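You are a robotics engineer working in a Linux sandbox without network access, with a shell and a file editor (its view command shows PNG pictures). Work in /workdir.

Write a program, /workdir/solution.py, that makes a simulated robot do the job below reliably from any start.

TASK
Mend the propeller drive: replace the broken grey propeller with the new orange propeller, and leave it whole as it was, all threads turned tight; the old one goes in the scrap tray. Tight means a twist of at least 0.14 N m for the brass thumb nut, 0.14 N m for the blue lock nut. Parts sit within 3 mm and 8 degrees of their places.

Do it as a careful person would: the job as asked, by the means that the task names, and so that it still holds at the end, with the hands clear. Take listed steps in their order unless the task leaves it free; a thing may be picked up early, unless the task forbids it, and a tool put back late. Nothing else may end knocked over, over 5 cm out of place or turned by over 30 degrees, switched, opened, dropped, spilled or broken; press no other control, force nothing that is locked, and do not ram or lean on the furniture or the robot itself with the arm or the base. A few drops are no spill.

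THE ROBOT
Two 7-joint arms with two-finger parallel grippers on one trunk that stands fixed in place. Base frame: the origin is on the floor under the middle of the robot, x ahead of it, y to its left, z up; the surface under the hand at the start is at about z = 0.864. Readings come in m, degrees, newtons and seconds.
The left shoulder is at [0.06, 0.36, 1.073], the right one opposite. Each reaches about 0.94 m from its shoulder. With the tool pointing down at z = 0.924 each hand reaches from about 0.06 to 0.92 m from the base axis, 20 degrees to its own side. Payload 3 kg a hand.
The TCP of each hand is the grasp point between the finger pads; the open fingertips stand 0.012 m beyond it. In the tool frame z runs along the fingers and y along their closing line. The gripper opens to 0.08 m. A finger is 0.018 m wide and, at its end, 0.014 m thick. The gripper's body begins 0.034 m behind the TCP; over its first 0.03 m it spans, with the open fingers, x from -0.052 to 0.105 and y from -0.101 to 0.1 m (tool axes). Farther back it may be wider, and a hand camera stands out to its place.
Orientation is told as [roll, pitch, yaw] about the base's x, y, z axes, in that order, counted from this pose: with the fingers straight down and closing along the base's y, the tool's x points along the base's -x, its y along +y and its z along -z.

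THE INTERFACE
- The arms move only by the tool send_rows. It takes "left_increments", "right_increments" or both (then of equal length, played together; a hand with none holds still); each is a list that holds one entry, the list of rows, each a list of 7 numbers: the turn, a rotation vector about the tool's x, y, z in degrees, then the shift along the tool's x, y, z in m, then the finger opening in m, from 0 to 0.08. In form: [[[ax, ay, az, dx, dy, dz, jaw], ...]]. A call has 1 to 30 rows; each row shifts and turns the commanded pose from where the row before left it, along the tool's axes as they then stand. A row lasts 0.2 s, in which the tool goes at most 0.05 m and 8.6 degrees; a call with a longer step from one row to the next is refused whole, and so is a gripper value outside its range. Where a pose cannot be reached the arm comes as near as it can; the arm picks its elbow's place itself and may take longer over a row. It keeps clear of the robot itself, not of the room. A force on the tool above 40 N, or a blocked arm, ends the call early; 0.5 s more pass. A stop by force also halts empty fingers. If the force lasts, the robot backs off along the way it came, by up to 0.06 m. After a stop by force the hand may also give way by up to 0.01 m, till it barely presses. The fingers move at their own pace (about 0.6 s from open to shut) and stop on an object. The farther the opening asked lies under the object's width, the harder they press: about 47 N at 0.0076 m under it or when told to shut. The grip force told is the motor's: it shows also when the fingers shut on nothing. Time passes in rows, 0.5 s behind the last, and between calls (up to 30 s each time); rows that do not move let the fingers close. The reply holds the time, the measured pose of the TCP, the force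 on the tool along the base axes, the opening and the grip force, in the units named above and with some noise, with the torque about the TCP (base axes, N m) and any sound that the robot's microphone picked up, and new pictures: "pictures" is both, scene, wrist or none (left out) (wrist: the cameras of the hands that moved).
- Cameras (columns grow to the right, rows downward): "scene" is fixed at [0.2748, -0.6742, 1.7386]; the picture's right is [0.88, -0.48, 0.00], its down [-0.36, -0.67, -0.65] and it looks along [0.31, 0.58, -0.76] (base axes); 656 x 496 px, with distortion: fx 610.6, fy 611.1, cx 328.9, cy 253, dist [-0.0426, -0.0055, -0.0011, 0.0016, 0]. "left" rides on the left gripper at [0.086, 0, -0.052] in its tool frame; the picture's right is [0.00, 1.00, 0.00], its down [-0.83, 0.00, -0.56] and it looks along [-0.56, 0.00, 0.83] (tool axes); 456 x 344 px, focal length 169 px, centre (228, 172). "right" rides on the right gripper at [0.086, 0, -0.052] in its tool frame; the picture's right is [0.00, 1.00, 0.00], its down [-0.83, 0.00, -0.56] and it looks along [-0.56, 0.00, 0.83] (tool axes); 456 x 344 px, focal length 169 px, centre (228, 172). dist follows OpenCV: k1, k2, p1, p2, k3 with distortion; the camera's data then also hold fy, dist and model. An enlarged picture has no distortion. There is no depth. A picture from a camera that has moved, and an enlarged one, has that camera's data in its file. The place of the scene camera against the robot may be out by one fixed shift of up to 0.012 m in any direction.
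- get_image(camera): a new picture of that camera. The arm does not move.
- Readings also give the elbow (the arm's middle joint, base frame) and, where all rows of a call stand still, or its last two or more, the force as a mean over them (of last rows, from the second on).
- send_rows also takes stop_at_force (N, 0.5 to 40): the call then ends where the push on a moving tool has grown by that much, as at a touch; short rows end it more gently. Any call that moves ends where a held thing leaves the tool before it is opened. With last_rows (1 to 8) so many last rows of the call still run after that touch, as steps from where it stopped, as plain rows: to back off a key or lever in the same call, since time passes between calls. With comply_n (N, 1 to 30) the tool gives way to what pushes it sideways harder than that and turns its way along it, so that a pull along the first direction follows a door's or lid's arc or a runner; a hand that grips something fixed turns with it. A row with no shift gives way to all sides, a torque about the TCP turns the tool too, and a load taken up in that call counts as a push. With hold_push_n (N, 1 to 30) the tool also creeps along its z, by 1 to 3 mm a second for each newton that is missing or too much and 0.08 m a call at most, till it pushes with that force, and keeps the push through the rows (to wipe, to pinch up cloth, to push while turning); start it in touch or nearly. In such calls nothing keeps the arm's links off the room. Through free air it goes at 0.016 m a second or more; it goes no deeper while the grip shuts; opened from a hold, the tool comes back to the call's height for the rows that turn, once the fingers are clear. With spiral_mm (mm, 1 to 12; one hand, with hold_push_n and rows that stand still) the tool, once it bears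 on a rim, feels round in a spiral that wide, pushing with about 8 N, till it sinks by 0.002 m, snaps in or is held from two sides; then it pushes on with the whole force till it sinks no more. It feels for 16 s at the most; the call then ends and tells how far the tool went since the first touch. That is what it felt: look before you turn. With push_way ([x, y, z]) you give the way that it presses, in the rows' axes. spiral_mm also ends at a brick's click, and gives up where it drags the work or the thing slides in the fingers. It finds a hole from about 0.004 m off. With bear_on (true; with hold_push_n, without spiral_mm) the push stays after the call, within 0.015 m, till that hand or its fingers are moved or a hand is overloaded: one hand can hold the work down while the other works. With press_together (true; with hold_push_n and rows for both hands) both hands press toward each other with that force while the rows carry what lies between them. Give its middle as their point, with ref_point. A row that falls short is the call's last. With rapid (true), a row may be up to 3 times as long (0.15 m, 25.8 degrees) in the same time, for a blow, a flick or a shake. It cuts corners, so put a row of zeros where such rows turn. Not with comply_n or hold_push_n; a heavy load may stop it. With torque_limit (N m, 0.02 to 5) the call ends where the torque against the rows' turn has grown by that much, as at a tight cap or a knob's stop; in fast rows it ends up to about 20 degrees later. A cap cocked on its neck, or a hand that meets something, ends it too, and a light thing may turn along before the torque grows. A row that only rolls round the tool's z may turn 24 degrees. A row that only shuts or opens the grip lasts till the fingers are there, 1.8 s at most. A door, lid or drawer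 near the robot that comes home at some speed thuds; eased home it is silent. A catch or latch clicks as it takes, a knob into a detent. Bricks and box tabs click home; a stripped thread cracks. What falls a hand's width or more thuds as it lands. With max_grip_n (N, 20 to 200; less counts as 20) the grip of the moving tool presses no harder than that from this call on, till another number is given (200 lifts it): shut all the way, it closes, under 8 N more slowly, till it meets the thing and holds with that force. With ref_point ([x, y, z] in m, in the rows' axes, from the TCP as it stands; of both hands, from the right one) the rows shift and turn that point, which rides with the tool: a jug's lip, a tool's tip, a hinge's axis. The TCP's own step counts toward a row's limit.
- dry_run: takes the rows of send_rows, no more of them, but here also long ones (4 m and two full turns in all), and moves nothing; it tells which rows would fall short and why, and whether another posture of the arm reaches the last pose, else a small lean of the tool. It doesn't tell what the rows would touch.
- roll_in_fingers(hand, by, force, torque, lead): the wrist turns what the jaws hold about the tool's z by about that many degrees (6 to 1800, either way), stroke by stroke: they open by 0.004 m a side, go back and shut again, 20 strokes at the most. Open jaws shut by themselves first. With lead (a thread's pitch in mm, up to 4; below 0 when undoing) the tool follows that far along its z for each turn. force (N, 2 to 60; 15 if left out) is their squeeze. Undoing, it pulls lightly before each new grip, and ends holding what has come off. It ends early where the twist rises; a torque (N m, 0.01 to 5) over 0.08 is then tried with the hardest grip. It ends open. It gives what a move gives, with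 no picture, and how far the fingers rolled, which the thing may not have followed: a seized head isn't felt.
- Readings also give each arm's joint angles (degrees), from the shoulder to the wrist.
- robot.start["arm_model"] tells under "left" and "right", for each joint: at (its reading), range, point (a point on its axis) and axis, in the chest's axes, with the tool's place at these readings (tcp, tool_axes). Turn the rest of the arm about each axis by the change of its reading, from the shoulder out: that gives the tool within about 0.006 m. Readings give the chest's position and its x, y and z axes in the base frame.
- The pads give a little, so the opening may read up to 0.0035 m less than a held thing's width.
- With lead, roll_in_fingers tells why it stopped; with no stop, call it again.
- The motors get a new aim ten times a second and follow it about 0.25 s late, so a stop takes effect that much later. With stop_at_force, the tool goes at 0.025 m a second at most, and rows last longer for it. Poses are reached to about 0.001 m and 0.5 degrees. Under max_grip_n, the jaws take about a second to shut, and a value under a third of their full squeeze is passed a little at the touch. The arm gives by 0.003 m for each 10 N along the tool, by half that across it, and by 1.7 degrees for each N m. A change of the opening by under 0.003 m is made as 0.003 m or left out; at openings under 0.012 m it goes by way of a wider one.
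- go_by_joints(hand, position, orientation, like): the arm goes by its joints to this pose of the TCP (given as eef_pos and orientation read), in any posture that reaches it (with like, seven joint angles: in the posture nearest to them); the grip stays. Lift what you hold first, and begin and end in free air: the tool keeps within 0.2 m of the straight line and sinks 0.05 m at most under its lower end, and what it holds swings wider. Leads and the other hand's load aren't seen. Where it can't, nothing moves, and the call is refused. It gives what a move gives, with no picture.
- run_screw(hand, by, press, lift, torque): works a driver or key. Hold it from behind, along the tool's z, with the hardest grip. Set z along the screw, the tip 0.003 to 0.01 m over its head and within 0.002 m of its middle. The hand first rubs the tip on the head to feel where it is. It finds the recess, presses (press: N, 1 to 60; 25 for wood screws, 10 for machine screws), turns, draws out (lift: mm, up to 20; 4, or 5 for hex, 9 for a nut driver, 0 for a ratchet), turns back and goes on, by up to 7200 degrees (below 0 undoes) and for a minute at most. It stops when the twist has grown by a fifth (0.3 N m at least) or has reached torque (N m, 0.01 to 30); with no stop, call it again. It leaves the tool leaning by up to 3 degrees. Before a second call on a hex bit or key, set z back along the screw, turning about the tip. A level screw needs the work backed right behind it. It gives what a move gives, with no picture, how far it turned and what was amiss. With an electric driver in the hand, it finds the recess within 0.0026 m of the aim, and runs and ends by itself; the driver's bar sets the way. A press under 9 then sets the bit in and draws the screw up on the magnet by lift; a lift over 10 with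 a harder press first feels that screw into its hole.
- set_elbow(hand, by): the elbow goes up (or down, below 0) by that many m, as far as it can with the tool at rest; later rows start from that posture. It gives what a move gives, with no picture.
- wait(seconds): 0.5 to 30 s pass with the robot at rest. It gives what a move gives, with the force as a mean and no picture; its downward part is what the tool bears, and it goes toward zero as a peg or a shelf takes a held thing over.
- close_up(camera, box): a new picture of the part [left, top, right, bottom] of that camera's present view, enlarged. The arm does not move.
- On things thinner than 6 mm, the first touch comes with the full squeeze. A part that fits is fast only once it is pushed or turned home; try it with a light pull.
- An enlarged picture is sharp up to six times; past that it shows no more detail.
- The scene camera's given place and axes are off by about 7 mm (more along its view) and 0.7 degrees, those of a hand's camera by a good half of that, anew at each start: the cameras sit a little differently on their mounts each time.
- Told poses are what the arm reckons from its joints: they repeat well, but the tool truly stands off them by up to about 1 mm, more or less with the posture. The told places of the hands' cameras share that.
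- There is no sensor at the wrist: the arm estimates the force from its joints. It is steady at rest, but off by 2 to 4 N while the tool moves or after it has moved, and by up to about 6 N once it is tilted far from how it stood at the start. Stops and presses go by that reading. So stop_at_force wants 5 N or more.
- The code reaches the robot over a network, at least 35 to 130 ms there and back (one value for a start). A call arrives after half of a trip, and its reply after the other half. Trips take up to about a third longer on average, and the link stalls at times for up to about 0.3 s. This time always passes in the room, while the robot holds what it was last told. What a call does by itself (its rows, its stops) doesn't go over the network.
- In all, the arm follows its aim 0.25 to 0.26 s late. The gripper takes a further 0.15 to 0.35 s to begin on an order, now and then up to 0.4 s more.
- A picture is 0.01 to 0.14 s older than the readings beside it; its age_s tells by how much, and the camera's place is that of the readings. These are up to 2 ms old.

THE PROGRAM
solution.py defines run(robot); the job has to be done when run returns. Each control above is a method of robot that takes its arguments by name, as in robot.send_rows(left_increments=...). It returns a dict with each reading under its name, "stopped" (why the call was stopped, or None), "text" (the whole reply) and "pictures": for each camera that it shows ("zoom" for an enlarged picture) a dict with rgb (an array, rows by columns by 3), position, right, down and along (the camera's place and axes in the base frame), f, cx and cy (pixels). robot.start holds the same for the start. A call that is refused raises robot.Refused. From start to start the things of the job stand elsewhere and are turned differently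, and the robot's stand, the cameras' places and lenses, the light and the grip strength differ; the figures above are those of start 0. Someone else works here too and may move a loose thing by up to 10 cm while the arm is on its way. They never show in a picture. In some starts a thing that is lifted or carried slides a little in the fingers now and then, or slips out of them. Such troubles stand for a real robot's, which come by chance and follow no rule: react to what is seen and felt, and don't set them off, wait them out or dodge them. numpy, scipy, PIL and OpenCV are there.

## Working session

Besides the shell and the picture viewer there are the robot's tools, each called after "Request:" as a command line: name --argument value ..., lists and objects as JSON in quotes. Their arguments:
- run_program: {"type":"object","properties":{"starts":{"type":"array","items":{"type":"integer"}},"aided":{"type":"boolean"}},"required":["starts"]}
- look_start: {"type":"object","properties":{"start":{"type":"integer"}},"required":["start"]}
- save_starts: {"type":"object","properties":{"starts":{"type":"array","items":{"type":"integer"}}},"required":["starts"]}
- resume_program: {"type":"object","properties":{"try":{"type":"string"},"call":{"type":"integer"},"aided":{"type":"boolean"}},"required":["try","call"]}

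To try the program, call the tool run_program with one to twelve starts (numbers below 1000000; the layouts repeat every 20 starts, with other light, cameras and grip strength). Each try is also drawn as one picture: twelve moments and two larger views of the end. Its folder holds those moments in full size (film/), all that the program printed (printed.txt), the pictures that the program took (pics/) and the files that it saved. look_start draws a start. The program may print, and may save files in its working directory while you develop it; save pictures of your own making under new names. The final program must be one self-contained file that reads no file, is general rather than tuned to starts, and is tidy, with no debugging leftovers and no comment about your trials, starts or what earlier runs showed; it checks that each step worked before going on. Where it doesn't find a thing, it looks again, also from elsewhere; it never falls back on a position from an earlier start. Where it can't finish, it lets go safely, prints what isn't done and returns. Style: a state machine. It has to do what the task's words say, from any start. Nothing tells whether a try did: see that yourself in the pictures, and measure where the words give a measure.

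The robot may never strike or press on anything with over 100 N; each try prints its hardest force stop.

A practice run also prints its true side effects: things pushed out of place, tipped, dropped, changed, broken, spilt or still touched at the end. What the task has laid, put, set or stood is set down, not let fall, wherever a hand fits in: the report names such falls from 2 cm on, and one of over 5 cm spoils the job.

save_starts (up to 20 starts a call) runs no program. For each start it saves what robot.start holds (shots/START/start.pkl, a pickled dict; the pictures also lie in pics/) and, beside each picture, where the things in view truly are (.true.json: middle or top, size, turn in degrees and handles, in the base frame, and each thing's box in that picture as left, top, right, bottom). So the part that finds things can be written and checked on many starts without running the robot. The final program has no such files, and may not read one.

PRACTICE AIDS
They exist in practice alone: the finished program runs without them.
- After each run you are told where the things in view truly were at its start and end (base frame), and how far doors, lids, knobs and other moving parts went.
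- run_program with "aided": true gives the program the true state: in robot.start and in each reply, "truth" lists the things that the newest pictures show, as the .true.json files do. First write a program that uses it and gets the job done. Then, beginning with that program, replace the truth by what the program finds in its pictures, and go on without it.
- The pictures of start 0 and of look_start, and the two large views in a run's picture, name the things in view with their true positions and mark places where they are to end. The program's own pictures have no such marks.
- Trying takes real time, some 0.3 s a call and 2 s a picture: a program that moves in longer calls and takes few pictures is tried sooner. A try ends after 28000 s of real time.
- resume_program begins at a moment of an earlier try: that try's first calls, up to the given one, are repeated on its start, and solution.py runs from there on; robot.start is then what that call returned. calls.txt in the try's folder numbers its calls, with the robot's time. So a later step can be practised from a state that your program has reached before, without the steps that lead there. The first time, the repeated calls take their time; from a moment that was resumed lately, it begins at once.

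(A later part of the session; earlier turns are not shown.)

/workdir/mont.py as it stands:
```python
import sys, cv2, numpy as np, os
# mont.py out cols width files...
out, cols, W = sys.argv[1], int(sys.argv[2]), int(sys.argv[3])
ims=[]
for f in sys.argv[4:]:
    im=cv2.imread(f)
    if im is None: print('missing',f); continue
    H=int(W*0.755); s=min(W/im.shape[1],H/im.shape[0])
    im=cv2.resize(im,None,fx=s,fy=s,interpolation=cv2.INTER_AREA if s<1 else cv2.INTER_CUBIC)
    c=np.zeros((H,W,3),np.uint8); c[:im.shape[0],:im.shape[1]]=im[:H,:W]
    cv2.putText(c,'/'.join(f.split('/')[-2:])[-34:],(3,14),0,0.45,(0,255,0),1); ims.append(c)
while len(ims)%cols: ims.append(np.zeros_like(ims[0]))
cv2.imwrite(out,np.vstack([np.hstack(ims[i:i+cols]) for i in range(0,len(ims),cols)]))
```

```bash
cd /workdir && ls && cat lib0.py && cat e1.py && ls runs/014_start1 runs/014_start19
```

```text
e1.py
lib0.py
mont.py
pics
runs
shots
solution.py
start0
tmp
import numpy as np, cv2, pickle, time
from scipy.spatial.transform import Rotation as Rot
R0 = np.diag([-1., 1., -1.])
def rpy(o):
    return Rot.from_euler('xyz', o, degrees=True).as_matrix() @ R0
def to_rpy(R):
    return Rot.from_matrix(R @ R0).as_euler('xyz', degrees=True)
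def down(yaw, pitch=0.):
    return Rot.from_euler('z', yaw, degrees=True).as_matrix() @ Rot.from_euler('y', pitch, degrees=True).as_matrix() @ R0
class X:
    def __init__(s, robot):
        s.r = robot; s.last = robot.start
        s.jaw = {h: (0. if robot.start[h + '_grasp_force'] > 5 else min(0.08, robot.start[h + '_width'])) for h in ('left', 'right')}
        s.cmd = {h: s.pose(h) for h in s.jaw}; s.n = {h: 1 for h in s.jaw}
    def pose(s, h):
        return np.array(s.last[h + '_eef_pos']), rpy(s.last[h + '_orientation'])
    def sync(s, h):
        s.cmd[h] = s.pose(h); s.n[h] = 1
    def show(s, h, tag=''):
        l = s.last
        print(tag, 't', l['t'], h[0], l[h+'_eef_pos'], l[h+'_orientation'], 'F', l[h+'_contact_force'], 'T', l[h+'_wrist_torque'][2], 'w', l[h+'_width'], 'g', l[h+'_grasp_force'], 'J7', l[h+'_joint angles'][6])
        extra = [x for x in l['text'].split('\n') if not x.startswith(('t:', 'left_', 'right_', 'chest', 'left joints allow', 'right joints allow'))]
        if extra: print('    ', extra)
    def rows(s, h, rows, free=False, **kw):
        s.last = s.r.send_rows(**{h + '_increments': [[list(map(float, r)) for r in rows]]}, **kw)
        s.jaw[h] = rows[-1][6]
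        p, R = s.cmd[h]
        for r in rows:
            p = p + R @ np.array(r[3:6], float); R = R @ Rot.from_rotvec(r[:3], degrees=True).as_matrix()
        s.cmd[h] = p, R
        if s.last['stopped'] or 'hold_push_n' in kw or 'comply_n' in kw: s.sync(h)
        elif free:
            s.n[h] += 1; k = max(1 / s.n[h], 0.15); pm, Rm = s.pose(h)
            s.cmd[h] = p + k * (pm - p), R @ Rot.from_rotvec(k * Rot.from_matrix(R.T @ Rm).as_rotvec()).as_matrix()
        return s.last
    def mk(s, h, p=None, R=None, jaw=None, step=0.04, ang=8.):
        p0, Rc = s.cmd[h]
        p = p0 if p is None else np.array(p, float); R = Rc if R is None else R
        jaw = s.jaw[h] if jaw is None else jaw
        rv = Rot.from_matrix(Rc.T @ R).as_rotvec()
        n = int(max(1, np.ceil(np.linalg.norm(p - p0) / step), np.ceil(np.degrees(np.linalg.norm(rv)) / ang)))
        dR = Rot.from_rotvec(rv / n).as_matrix(); out = []
        for i in range(n):
            out.append([*np.degrees(rv / n), *(Rc.T @ (p - p0) / n), jaw]); Rc = Rc @ dR
        return out
    def move(s, h, p=None, R=None, jaw=None, step=0.04, ang=8., tag='', free=True, **kw):
        out = s.mk(h, p, R, jaw, step, ang)
        for i in range(0, len(out), 30):
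            s.rows(h, out[i:i+30], free=free, **kw)
            if s.last['stopped']: break
        s.show(h, 'move ' + tag)
        return s.last
    def spin(s, h, deg, lead=0., per=24., tag='spin', **kw):
        n = int(np.ceil(abs(deg) / per - 1e-9))
        s.rows(h, [[0, 0, deg / n, 0, 0, lead * deg / 360 / n, s.jaw[h]]] * n, **kw); s.show(h, tag)
    def grip(s, h, jaw, **kw):
        s.rows(h, [[0,0,0,0,0,0,jaw]], **kw); s.show(h, 'grip')
    def call(s, name, h, **kw):
        s.last = getattr(s.r, name)(**kw); s.show(h, name)
        if name != 'wait':
            s.sync(h); s.jaw[h] = 0. if s.last[h + '_grasp_force'] > 5 else min(0.08, s.last[h + '_width'])
        return s.last
    def keep(s, name, r, key):
        p = r['pictures'][key]
        pickle.dump({'pic': p, 'truth': r.get('truth'), 'read': {k: v for k, v in s.last.items() if k not in ('pictures', 'arm_model')}}, open(name + '.pkl', 'wb'))
        cv2.imwrite(name + '.png', p['rgb'][:, :, ::-1])
        return p
    def img(s, cam, name):
        return s.keep(name, s.r.get_image(camera=cam), cam)
    def zoom(s, cam, box, name):
        return s.keep(name, s.r.close_up(camera=cam, box=[int(round(b)) for b in box]), 'zoom')
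    def cam(s, h):
        p, R = s.pose(h)
        return dict(position=p + R @ [0.086, 0, -0.052], right=R @ [0, 1., 0], down=R @ [-0.827, 0, -0.5623], along=R @ [-0.5623, 0, 0.827], f=168.9, cx=228., cy=172.)
    def zoom_at(s, cam, P, half, name):
        if cam == 'scene' and not hasattr(s, 'sc'):
            s.sc = s.r.start.get('pictures', {}).get('scene') or s.r.get_image(camera='scene')['pictures']['scene']
        c = s.sc if cam == 'scene' else s.cam(cam)
        W, H = (656, 496) if cam == 'scene' else (456, 344)
        u, v = proj(c, P); d = (np.array(P) - c['position']) @ c['along']
        hh = min(max(half / d * c['f'], H / 12), H / 2); hw = hh * W / H
        u = np.clip(u, hw, W - hw); v = np.clip(v, hh, H - hh)
        return s.zoom(cam, [u - hw, v - hh, u + hw, v + hh], name)
def proj(c, P):
    d = np.array(P, float) - c['position']; z = d @ c['along']
    return np.stack([c['cx'] + c['f'] * (d @ c['right']) / z, c['cy'] + c['f'] * (d @ c['down']) / z], -1)
def tr(robot, cam, *names):
    t = robot.get_image(camera=cam).get('truth')
    if isinstance(t, dict): t = t.get('things', t)
    for a in t or []:
        if any(n in a['name'] for n in names):
            print('      TRUE', a['name'], a.get('centre'), 'yaw', a.get('yaw'), 'tilt', a.get('tilt'), a.get('foot_top_z'))
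def turnrows(deg, jaw, lead=0.):
    n = int(np.ceil(abs(deg) / 24 - 1e-9))
    return [[0, 0, deg / n, 0, 0, lead * deg / 360 / n, jaw]] * n
def still(jaw, dz=0.):
    return [[0, 0, 0, 0, 0, dz, jaw]]
def yaw_of(R):
    return to_rpy(R)[2]
def turn_to(x, h, y0, y1, jaw=None):
    x.rows(h, turnrows(y0 - y1, x.jaw[h] if jaw is None else jaw))
def undo(x, L, D, z, w, name):
    x.move(L, D + [0, 0, 1.06], down(0), jaw=w + 0.012)
    x.move(L, D + [0, 0, z], down(0), step=0.015)
    turn_to(x, L, 0, -230)
    for i in range(25):
        x.rows(L, still(0) + turnrows(-312, 0, 0.00125)); z0 = x.pose(L)[0][2]; x.show(L, 'undo%d' % i)
        x.rows(L, still(0, -0.003) + still(0)); dz = x.pose(L)[0][2] - z0
        print('   pull', round(dz, 4), x.last[L + '_contact_force'])
        if dz > 0.0018: break
        x.rows(L, still(0, 0.003) + still(w + 0.008) + turnrows(312, w + 0.008))
    tr(x.r, L, name)
    x.zoom_at(L, x.pose(L)[0] - [0, 0, 0.006], 0.025, name + '_held0')
    x.move(L, D + [0, 0, 1.055], step=0.008)
def park(x, L, P, name, zt, w, yaw=0):
    x.move(L, [0.76, 0.12, 1.055], down(yaw))
    x.move(L, [P[0], P[1], 0.96], down(yaw))
    x.move(L, [P[0], P[1], zt + 0.01], down(yaw), step=0.02)
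    x.zoom_at(L, x.pose(L)[0] - [0, 0, 0.006], 0.025, name + '_held1')
    x.move(L, [P[0], P[1], zt - 0.006], down(yaw), step=0.002, stop_at_force=5, free=False)
    x.grip(L, w)
    x.move(L, [P[0], P[1], 0.96], down(yaw), step=0.02)
    x.img(L, name + '_parked'); x.zoom_at(L, [P[0], P[1], 0.87], 0.04, name + '_parkedz')
    tr(x.r, L, name)
    x.move(L, [P[0], P[1], 1.06], down(yaw))
def fetch(x, L, P, z, w, name, y0=0, y1=-90):
    x.move(L, [P[0], P[1], 1.0], down(y0), jaw=w + 0.016)
    x.move(L, [P[0], P[1], z], down(y0), step=0.025)
    x.grip(L, 0, max_grip_n=20); x.grip(L, w + 0.012)
    turn_to(x, L, y0, y1)
    x.grip(L, 0, max_grip_n=200)
    x.move(L, [P[0], P[1], z + 0.02], step=0.01)
    tr(x.r, L, name)
    x.zoom_at(L, x.pose(L)[0] - [0, 0, 0.008], 0.025, name + '_held2')
def doup(x, L, D, w, name):
    for i in range(14):
        z0 = x.pose(L)[0][2]
        x.rows(L, turnrows(312, 0)); dz = x.pose(L)[0][2] - z0; x.show(L, 'do%d dz %.4f' % (i, dz))
        tr(x.r, L, name)
        if i > 1 and dz > -0.0002: break
        x.rows(L, still(w + 0.008, -dz) + turnrows(-312, w + 0.008) + still(0))
def T(r, name):
    t = r.get('truth')
    if isinstance(t, dict): t = t.get('things', t)
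    for a in t or []:
        if name in a['name'] and 'centre' in a: return a
def rel(x, h, name, tag, save=None):
    r = x.r.get_image(camera=h); a = T(r, name)
    if save: x.keep(save, r, h)
    print('   REL', tag, name, None if a is None else (np.round((np.array(a['centre']) - x.pose(h)[0]) * 1000, 1).tolist(), a['centre'], a['yaw'], a['tilt']), 'w', x.last[h + '_width'], 'g', x.last[h + '_grasp_force'], x.last['stopped'] or '')
    return a
def run(robot):
    x = X(robot); L = 'left'; Rr = 'right'
    show = x.show
    x.show = lambda h, tag='': show(h, tag) if ('heard' in x.last['text'] or tag.startswith(('push', 'move !')) or 'left the tool' in x.last['text']) else None
    D = np.array(T(robot.start, 'cone')['centre']) * [1, 1, 0]
    N = np.array(T(robot.start, 'orange')['centre']) * [1, 1, 0]
    x.move(Rr, N + [-0.08, 0, 1.2], down(0, 0)); rel(x, Rr, 'orange', 'survey', 'r_survey')
    x.move(L, D + [0, 0.34, 1.20], down(0)); rel(x, L, 'tray', 'survey', 'survey1')
    x.move(L, D + [0, 0, 1.20], down(0)); x.img(L, 'survey0')
    x.move(L, D + [0, 0, 1.10], down(0)); x.zoom_at(L, D + [0, 0, 1.0], 0.06, 'cone_y0')
    turn_to(x, L, 0, -180); x.zoom_at(L, D + [0, 0, 1.0], 0.06, 'cone_y180')
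    turn_to(x, L, -180, -90)
    x.move(L, D + [0, 0, 1.025], down(-90), step=0.02)
    x.move(L, D + [0, 0, 1.010], down(-90), step=0.002, stop_at_force=5, free=False, tag='!touch')
    x.grip(L, 0)
    x.move(L, D + [0, 0, 1.03], step=0.002, free=False)
    x.move(L, D + [0, 0, 1.08], step=0.01); rel(x, L, 'cone', 'lifted')
    P = D + [0.105, 0.50, 0]
    x.move(L, D + [0.085, 0.1, 1.08], down(-90))
    x.move(L, P + [0, 0, 0.96], down(-90))
    x.move(L, P + [0, 0, 0.915], down(-90), step=0.02); rel(x, L, 'cone', 'carried')
    x.move(L, P + [0, 0, 0.895], down(-90), step=0.002, stop_at_force=5, free=False)
    x.grip(L, 0.08)
    x.move(L, P + [0, 0, 0.97], down(-90), step=0.02); x.zoom_at(L, P + [0, 0, 0.89], 0.06, 'cone_parkedz')
    x.move(L, P + [-0.10, 0, 1.10], down(0)); x.zoom_at(L, P + [0, 0, 0.89], 0.07, 'cone_far')
    # orange propeller
    a = rel(x, Rr, 'orange', 'before')
    N = np.array(a['centre']) * [1, 1, 0]
    x.move(Rr, N + [0, 0, 1.05], down(-90), jaw=0.044); x.zoom_at(Rr, N + [0, 0, 0.896], 0.03, 'new_m90')
    turn_to(x, Rr, -90, 90); x.zoom_at(Rr, N + [0, 0, 0.896], 0.03, 'new_p90')
    x.move(Rr, N + [0, 0, 0.93], down(90), step=0.02); a = rel(x, Rr, 'orange', 'near')
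    if np.linalg.norm(np.array(a['centre'])[:2] - N[:2]) < 0.002:
        x.move(Rr, N + [0, 0, 0.898], down(90), step=0.004, stop_at_force=5, tag='!down')
        x.grip(Rr, 0)
        x.zoom_at(Rr, x.pose(Rr)[0] - [0, 0, 0.004], 0.025, 'new_held0')
        x.move(Rr, N + [0, 0, 0.93], step=0.005); rel(x, Rr, 'orange', 'lifted')
        x.move(Rr, N + [0, 0, 1.07]); x.move(Rr, D + [0, 0, 1.07]); rel(x, Rr, 'orange', 'carried')
        x.zoom_at(Rr, x.pose(Rr)[0] - [0, 0, 0.004], 0.025, 'new_held1')
        x.move(Rr, N + [0, 0, 1.07]); x.move(Rr, N + [0, 0, 0.915]); rel(x, Rr, 'orange', 'back')
        x.move(Rr, N + [0, 0, 0.89], step=0.003, stop_at_force=5, free=False); x.grip(Rr, 0.044)
    x.move(Rr, N + [-0.05, 0, 1.2])
    a = rel(x, L, 'cone', 'parked')
    if a is None or a['tilt'] > 5: return
    P = np.array(a['centre']) * [1, 1, 0]
    x.move(L, P + [0, 0, 0.98], down(-90)); a = rel(x, L, 'cone', 'near')
    P = np.array(a['centre']) * [1, 1, 0]
    x.move(L, P + [0, 0, 0.98], down(-90))
    x.move(L, P + [0, 0, 0.915], down(-90), step=0.03)
    x.move(L, P + [0, 0, 0.895], down(-90), step=0.002, stop_at_force=5, free=False)
    x.grip(L, 0); rel(x, L, 'cone', 'gripped', 'cone_g')
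    x.move(L, P + [0, 0, 0.96]); x.move(L, D + [0.085, 0.15, 1.08]); x.move(L, D + [0, 0, 1.08]); rel(x, L, 'cone', 'carried')
    x.move(L, D + [0, 0, 1.035], step=0.01)
    x.move(L, D + [0, 0, 1.005], step=0.002, stop_at_force=6, free=False, tag='!seat')
    for i in range(9):
        x.rows(L, still(0, 0.002)); x.show(L, 'push')
        if x.last['left_contact_force'][2] > 28 or 'heard' in x.last['text']: break
    rel(x, L, 'cone', 'pushed')
    x.sync(L); x.grip(L, 0.08); x.move(L, D + [0, 0, 1.12])
runs/014_start1:
calls.txt
cone_far.pkl
cone_far.png
cone_g.pkl
cone_g.png
cone_parkedz.pkl
cone_parkedz.png
cone_y0.pkl
cone_y0.png
cone_y180.pkl
cone_y180.png
film
film.png
new_held0.pkl
new_held0.png
new_held1.pkl
new_held1.png
new_m90.pkl
new_m90.png
new_p90.pkl
new_p90.png
pics
printed.txt
r_survey.pkl
r_survey.png
solution.py
survey0.pkl
survey0.png
survey1.pkl
survey1.png

runs/014_start19:
calls.txt
cone_far.pkl
cone_far.png
cone_g.pkl
cone_g.png
cone_parkedz.pkl
cone_parkedz.png
cone_y0.pkl
cone_y0.png
cone_y180.pkl
cone_y180.png
film
film.png
new_held0.pkl
new_held0.png
new_held1.pkl
new_held1.png
new_m90.pkl
new_m90.png
new_p90.pkl
new_p90.png
pics
printed.txt
r_survey.pkl
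r_survey.png
solution.py
survey0.pkl
survey0.png
survey1.pkl
survey1.png
```

```bash
cd /workdir && fs=""; for s in 1 2 5 19; do for n in r_survey survey0 survey1 cone_y0; do fs="$fs runs/014_start$s/$n.png"; done; done; python3 mont.py tmp/m1.png 4 456 $fs; fs=""; for s in 1 2 5 19; do for n in cone_y180 cone_parkedz cone_far new_p90; do fs="$fs runs/014_start$s/$n.png"; done; done; python3 mont.py tmp/m2.png 4 456 $fs
```

```text
(no output)
```

View /workdir/tmp/m1.png

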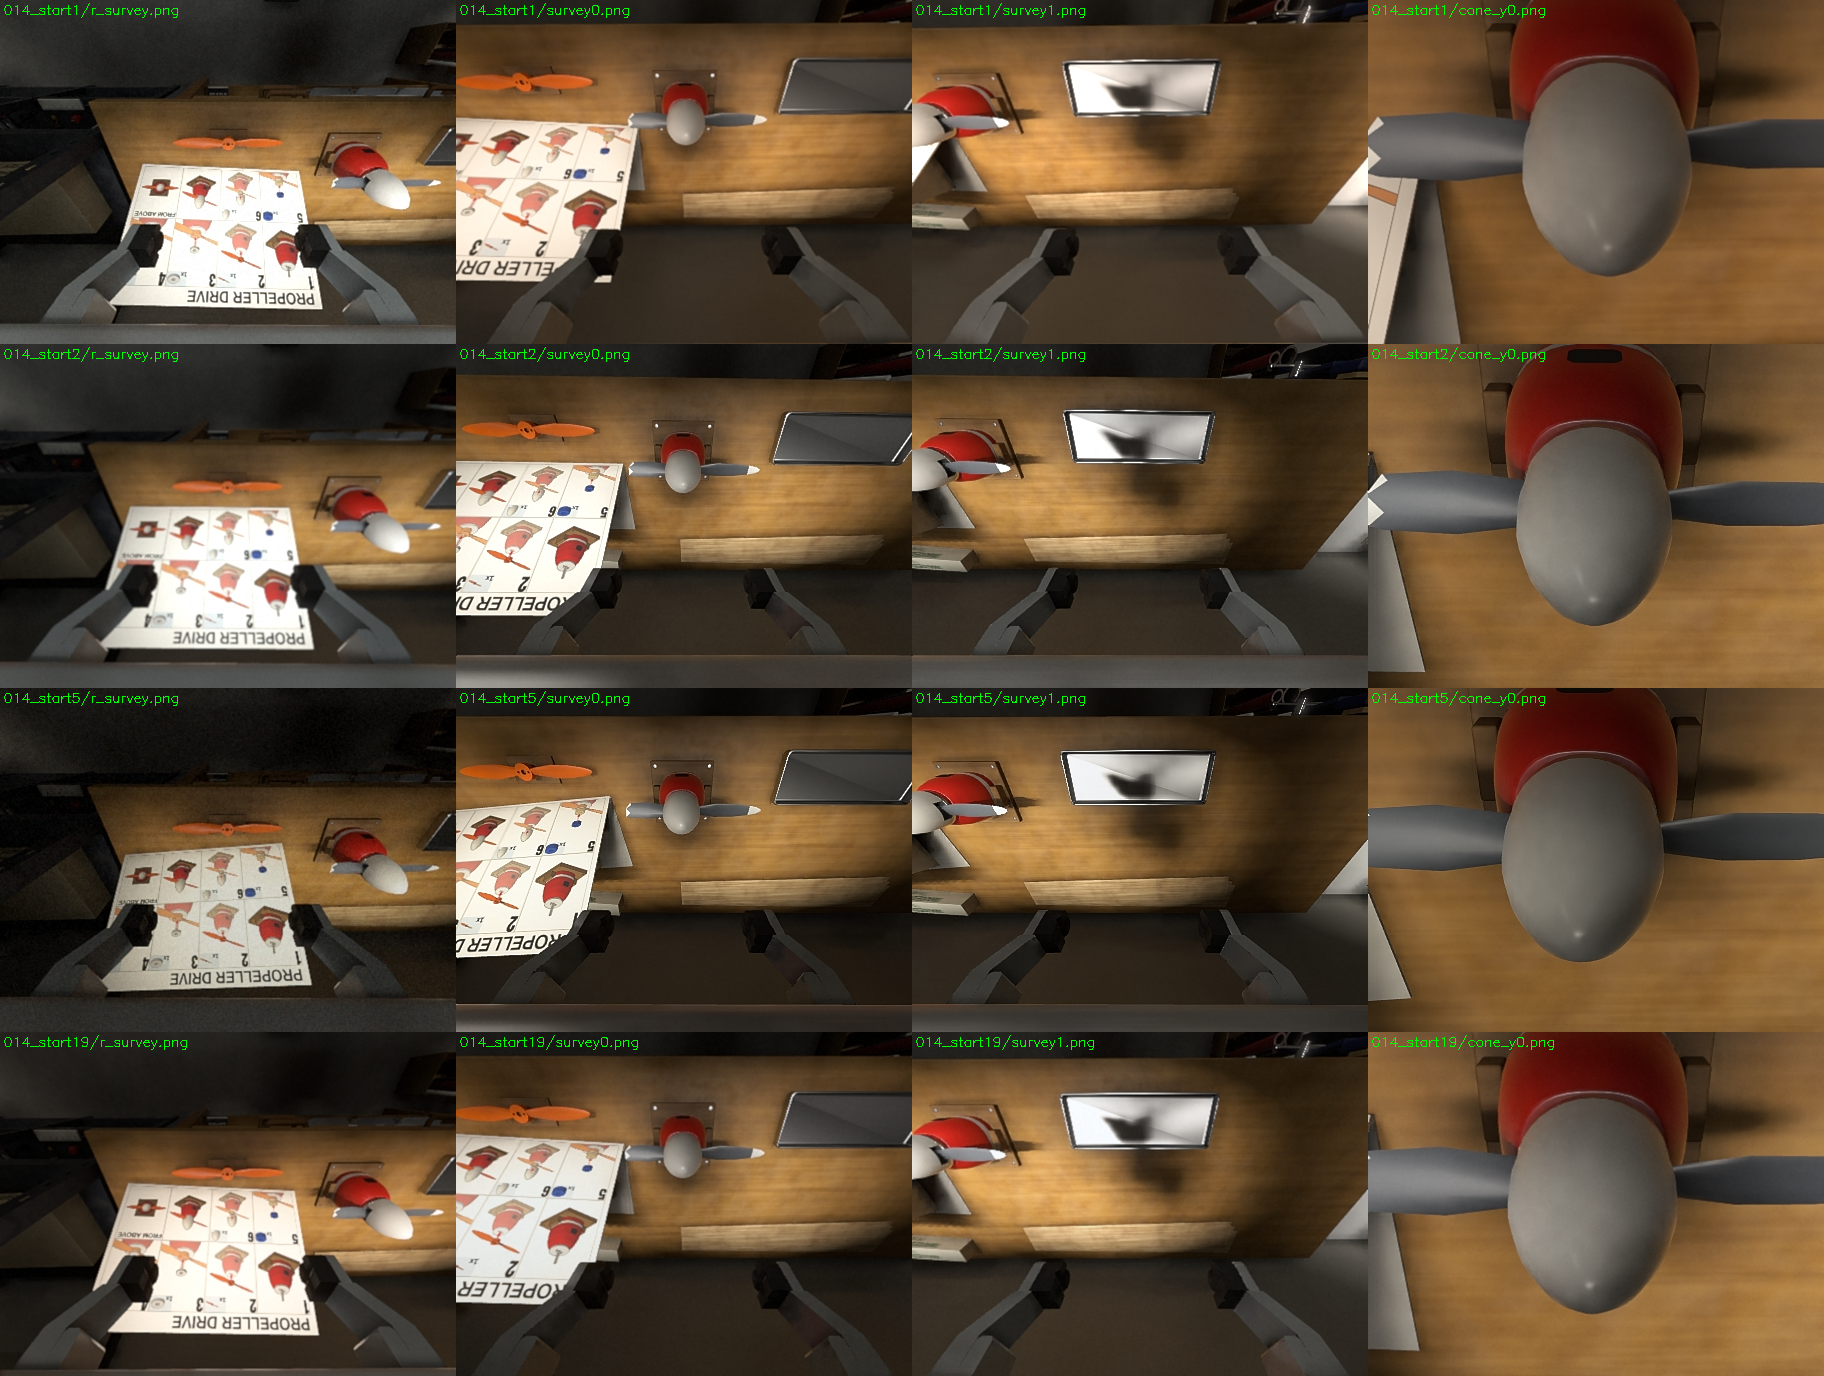

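View /workdir/tmp/m2.png

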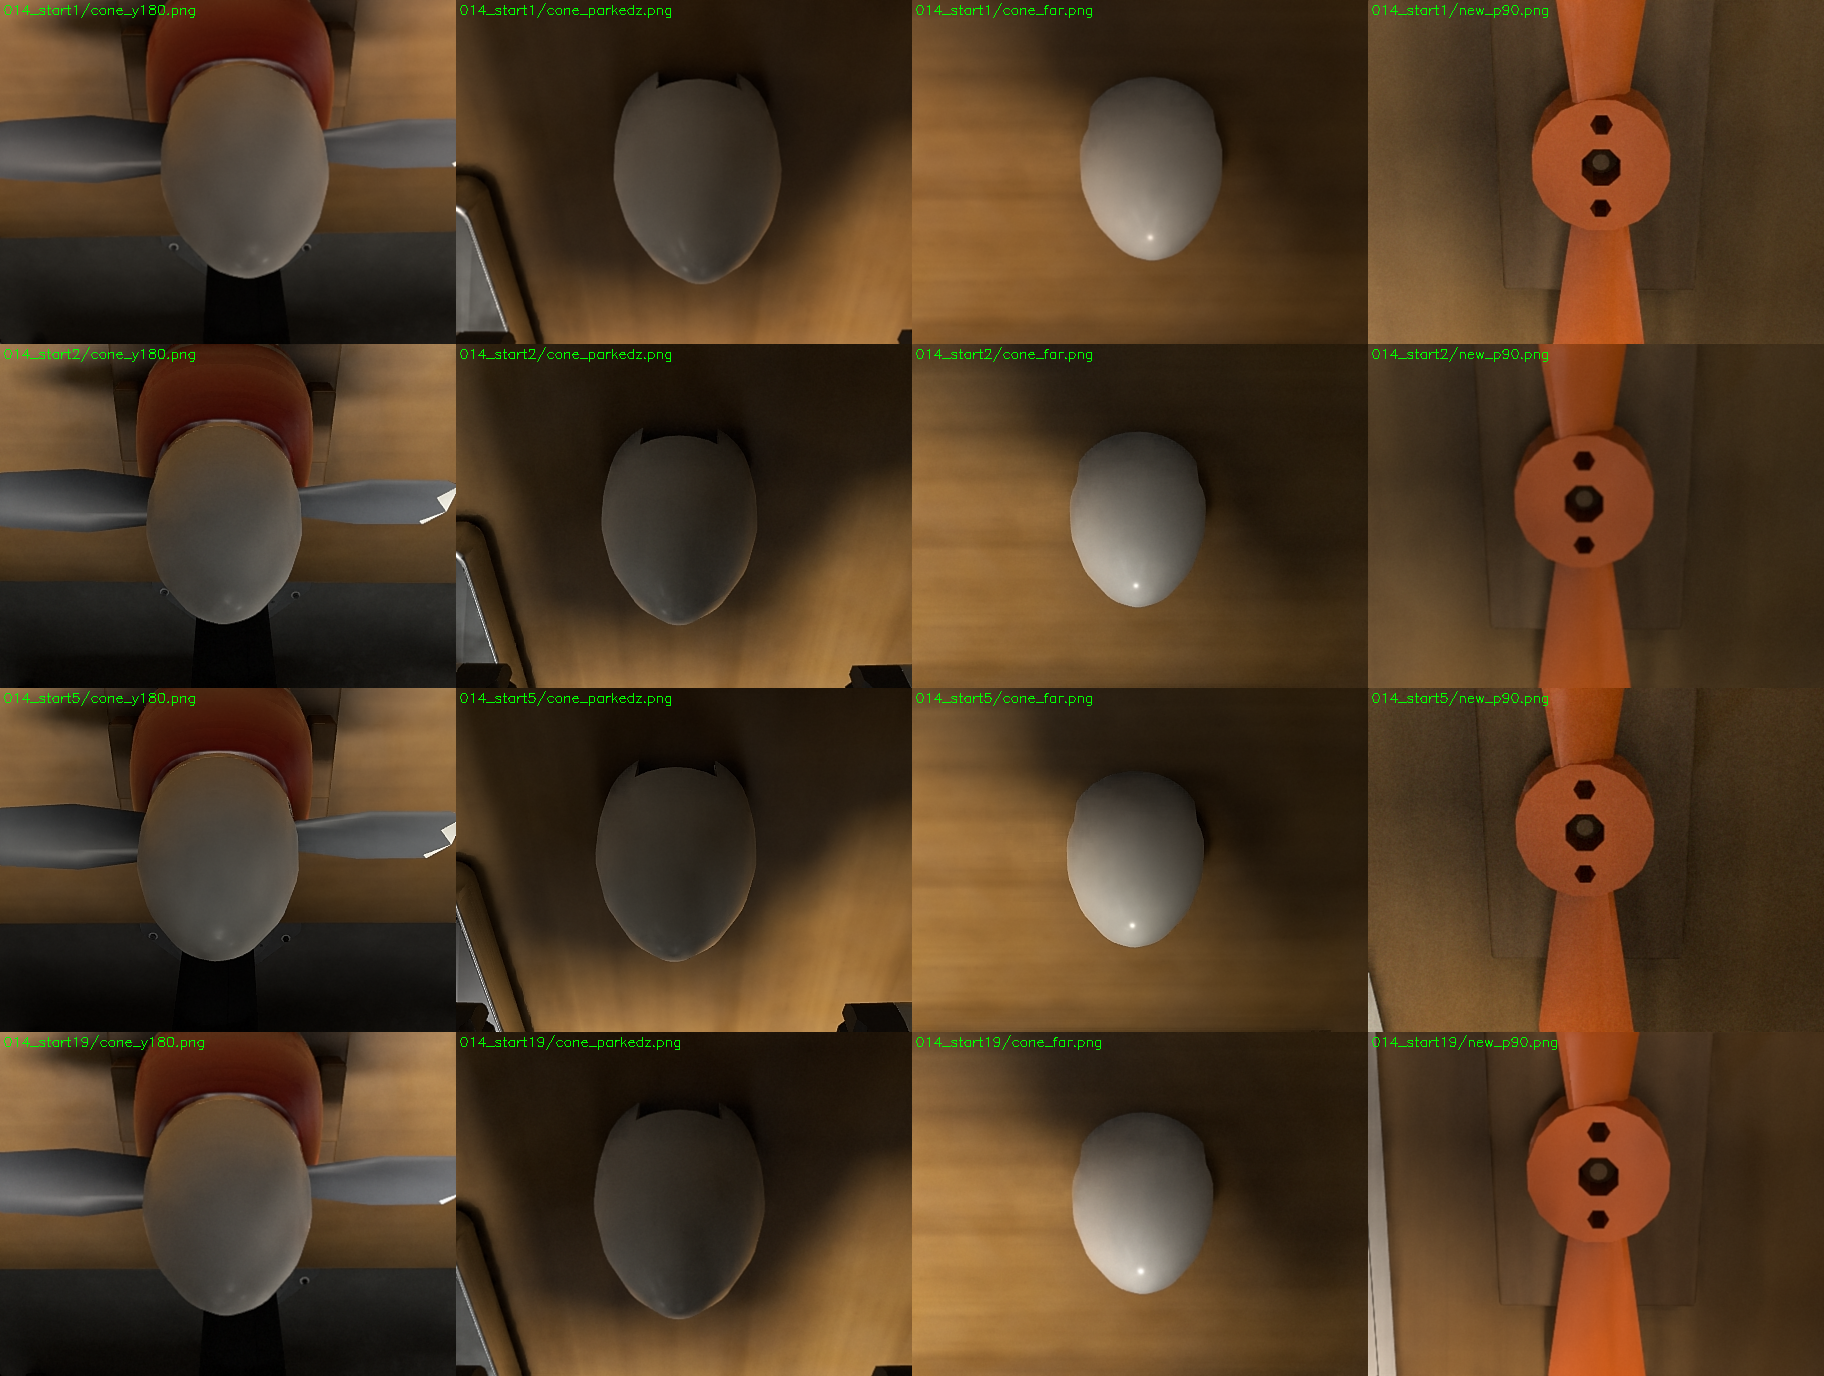

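```bash
cd /workdir && python3 mont.py tmp/m1.png 4 456 runs/011_start0/{blue_held0,blue_held1,blue_parked,blue_parkedz,brass_held0,brass_held1,brass_parked,brass_parkedz,washer_on}.png runs/012_start0/{washer_held0,washer_parked,washer_parkedz,parts,partsz,hub_on,old_held0}.png;  python3 mont.py tmp/m2.png 4 456 runs/012_start0/{over_tray,in_tray,shaft0,shaft90,new0,new90,new_held0,new_held1}.png runs/013_start0/*.png runs/011_start0/cone_held0.png; ls runs/013_start0
```

```text
blue_done.pkl
blue_done.png
blue_held2.pkl
blue_held2.png
brass_done.pkl
brass_done.png
brass_held2.pkl
brass_held2.png
calls.txt
film
film.png
new_over.pkl
new_over.png
pics
printed.txt
solution.py
washer_held2.pkl
washer_held2.png
```

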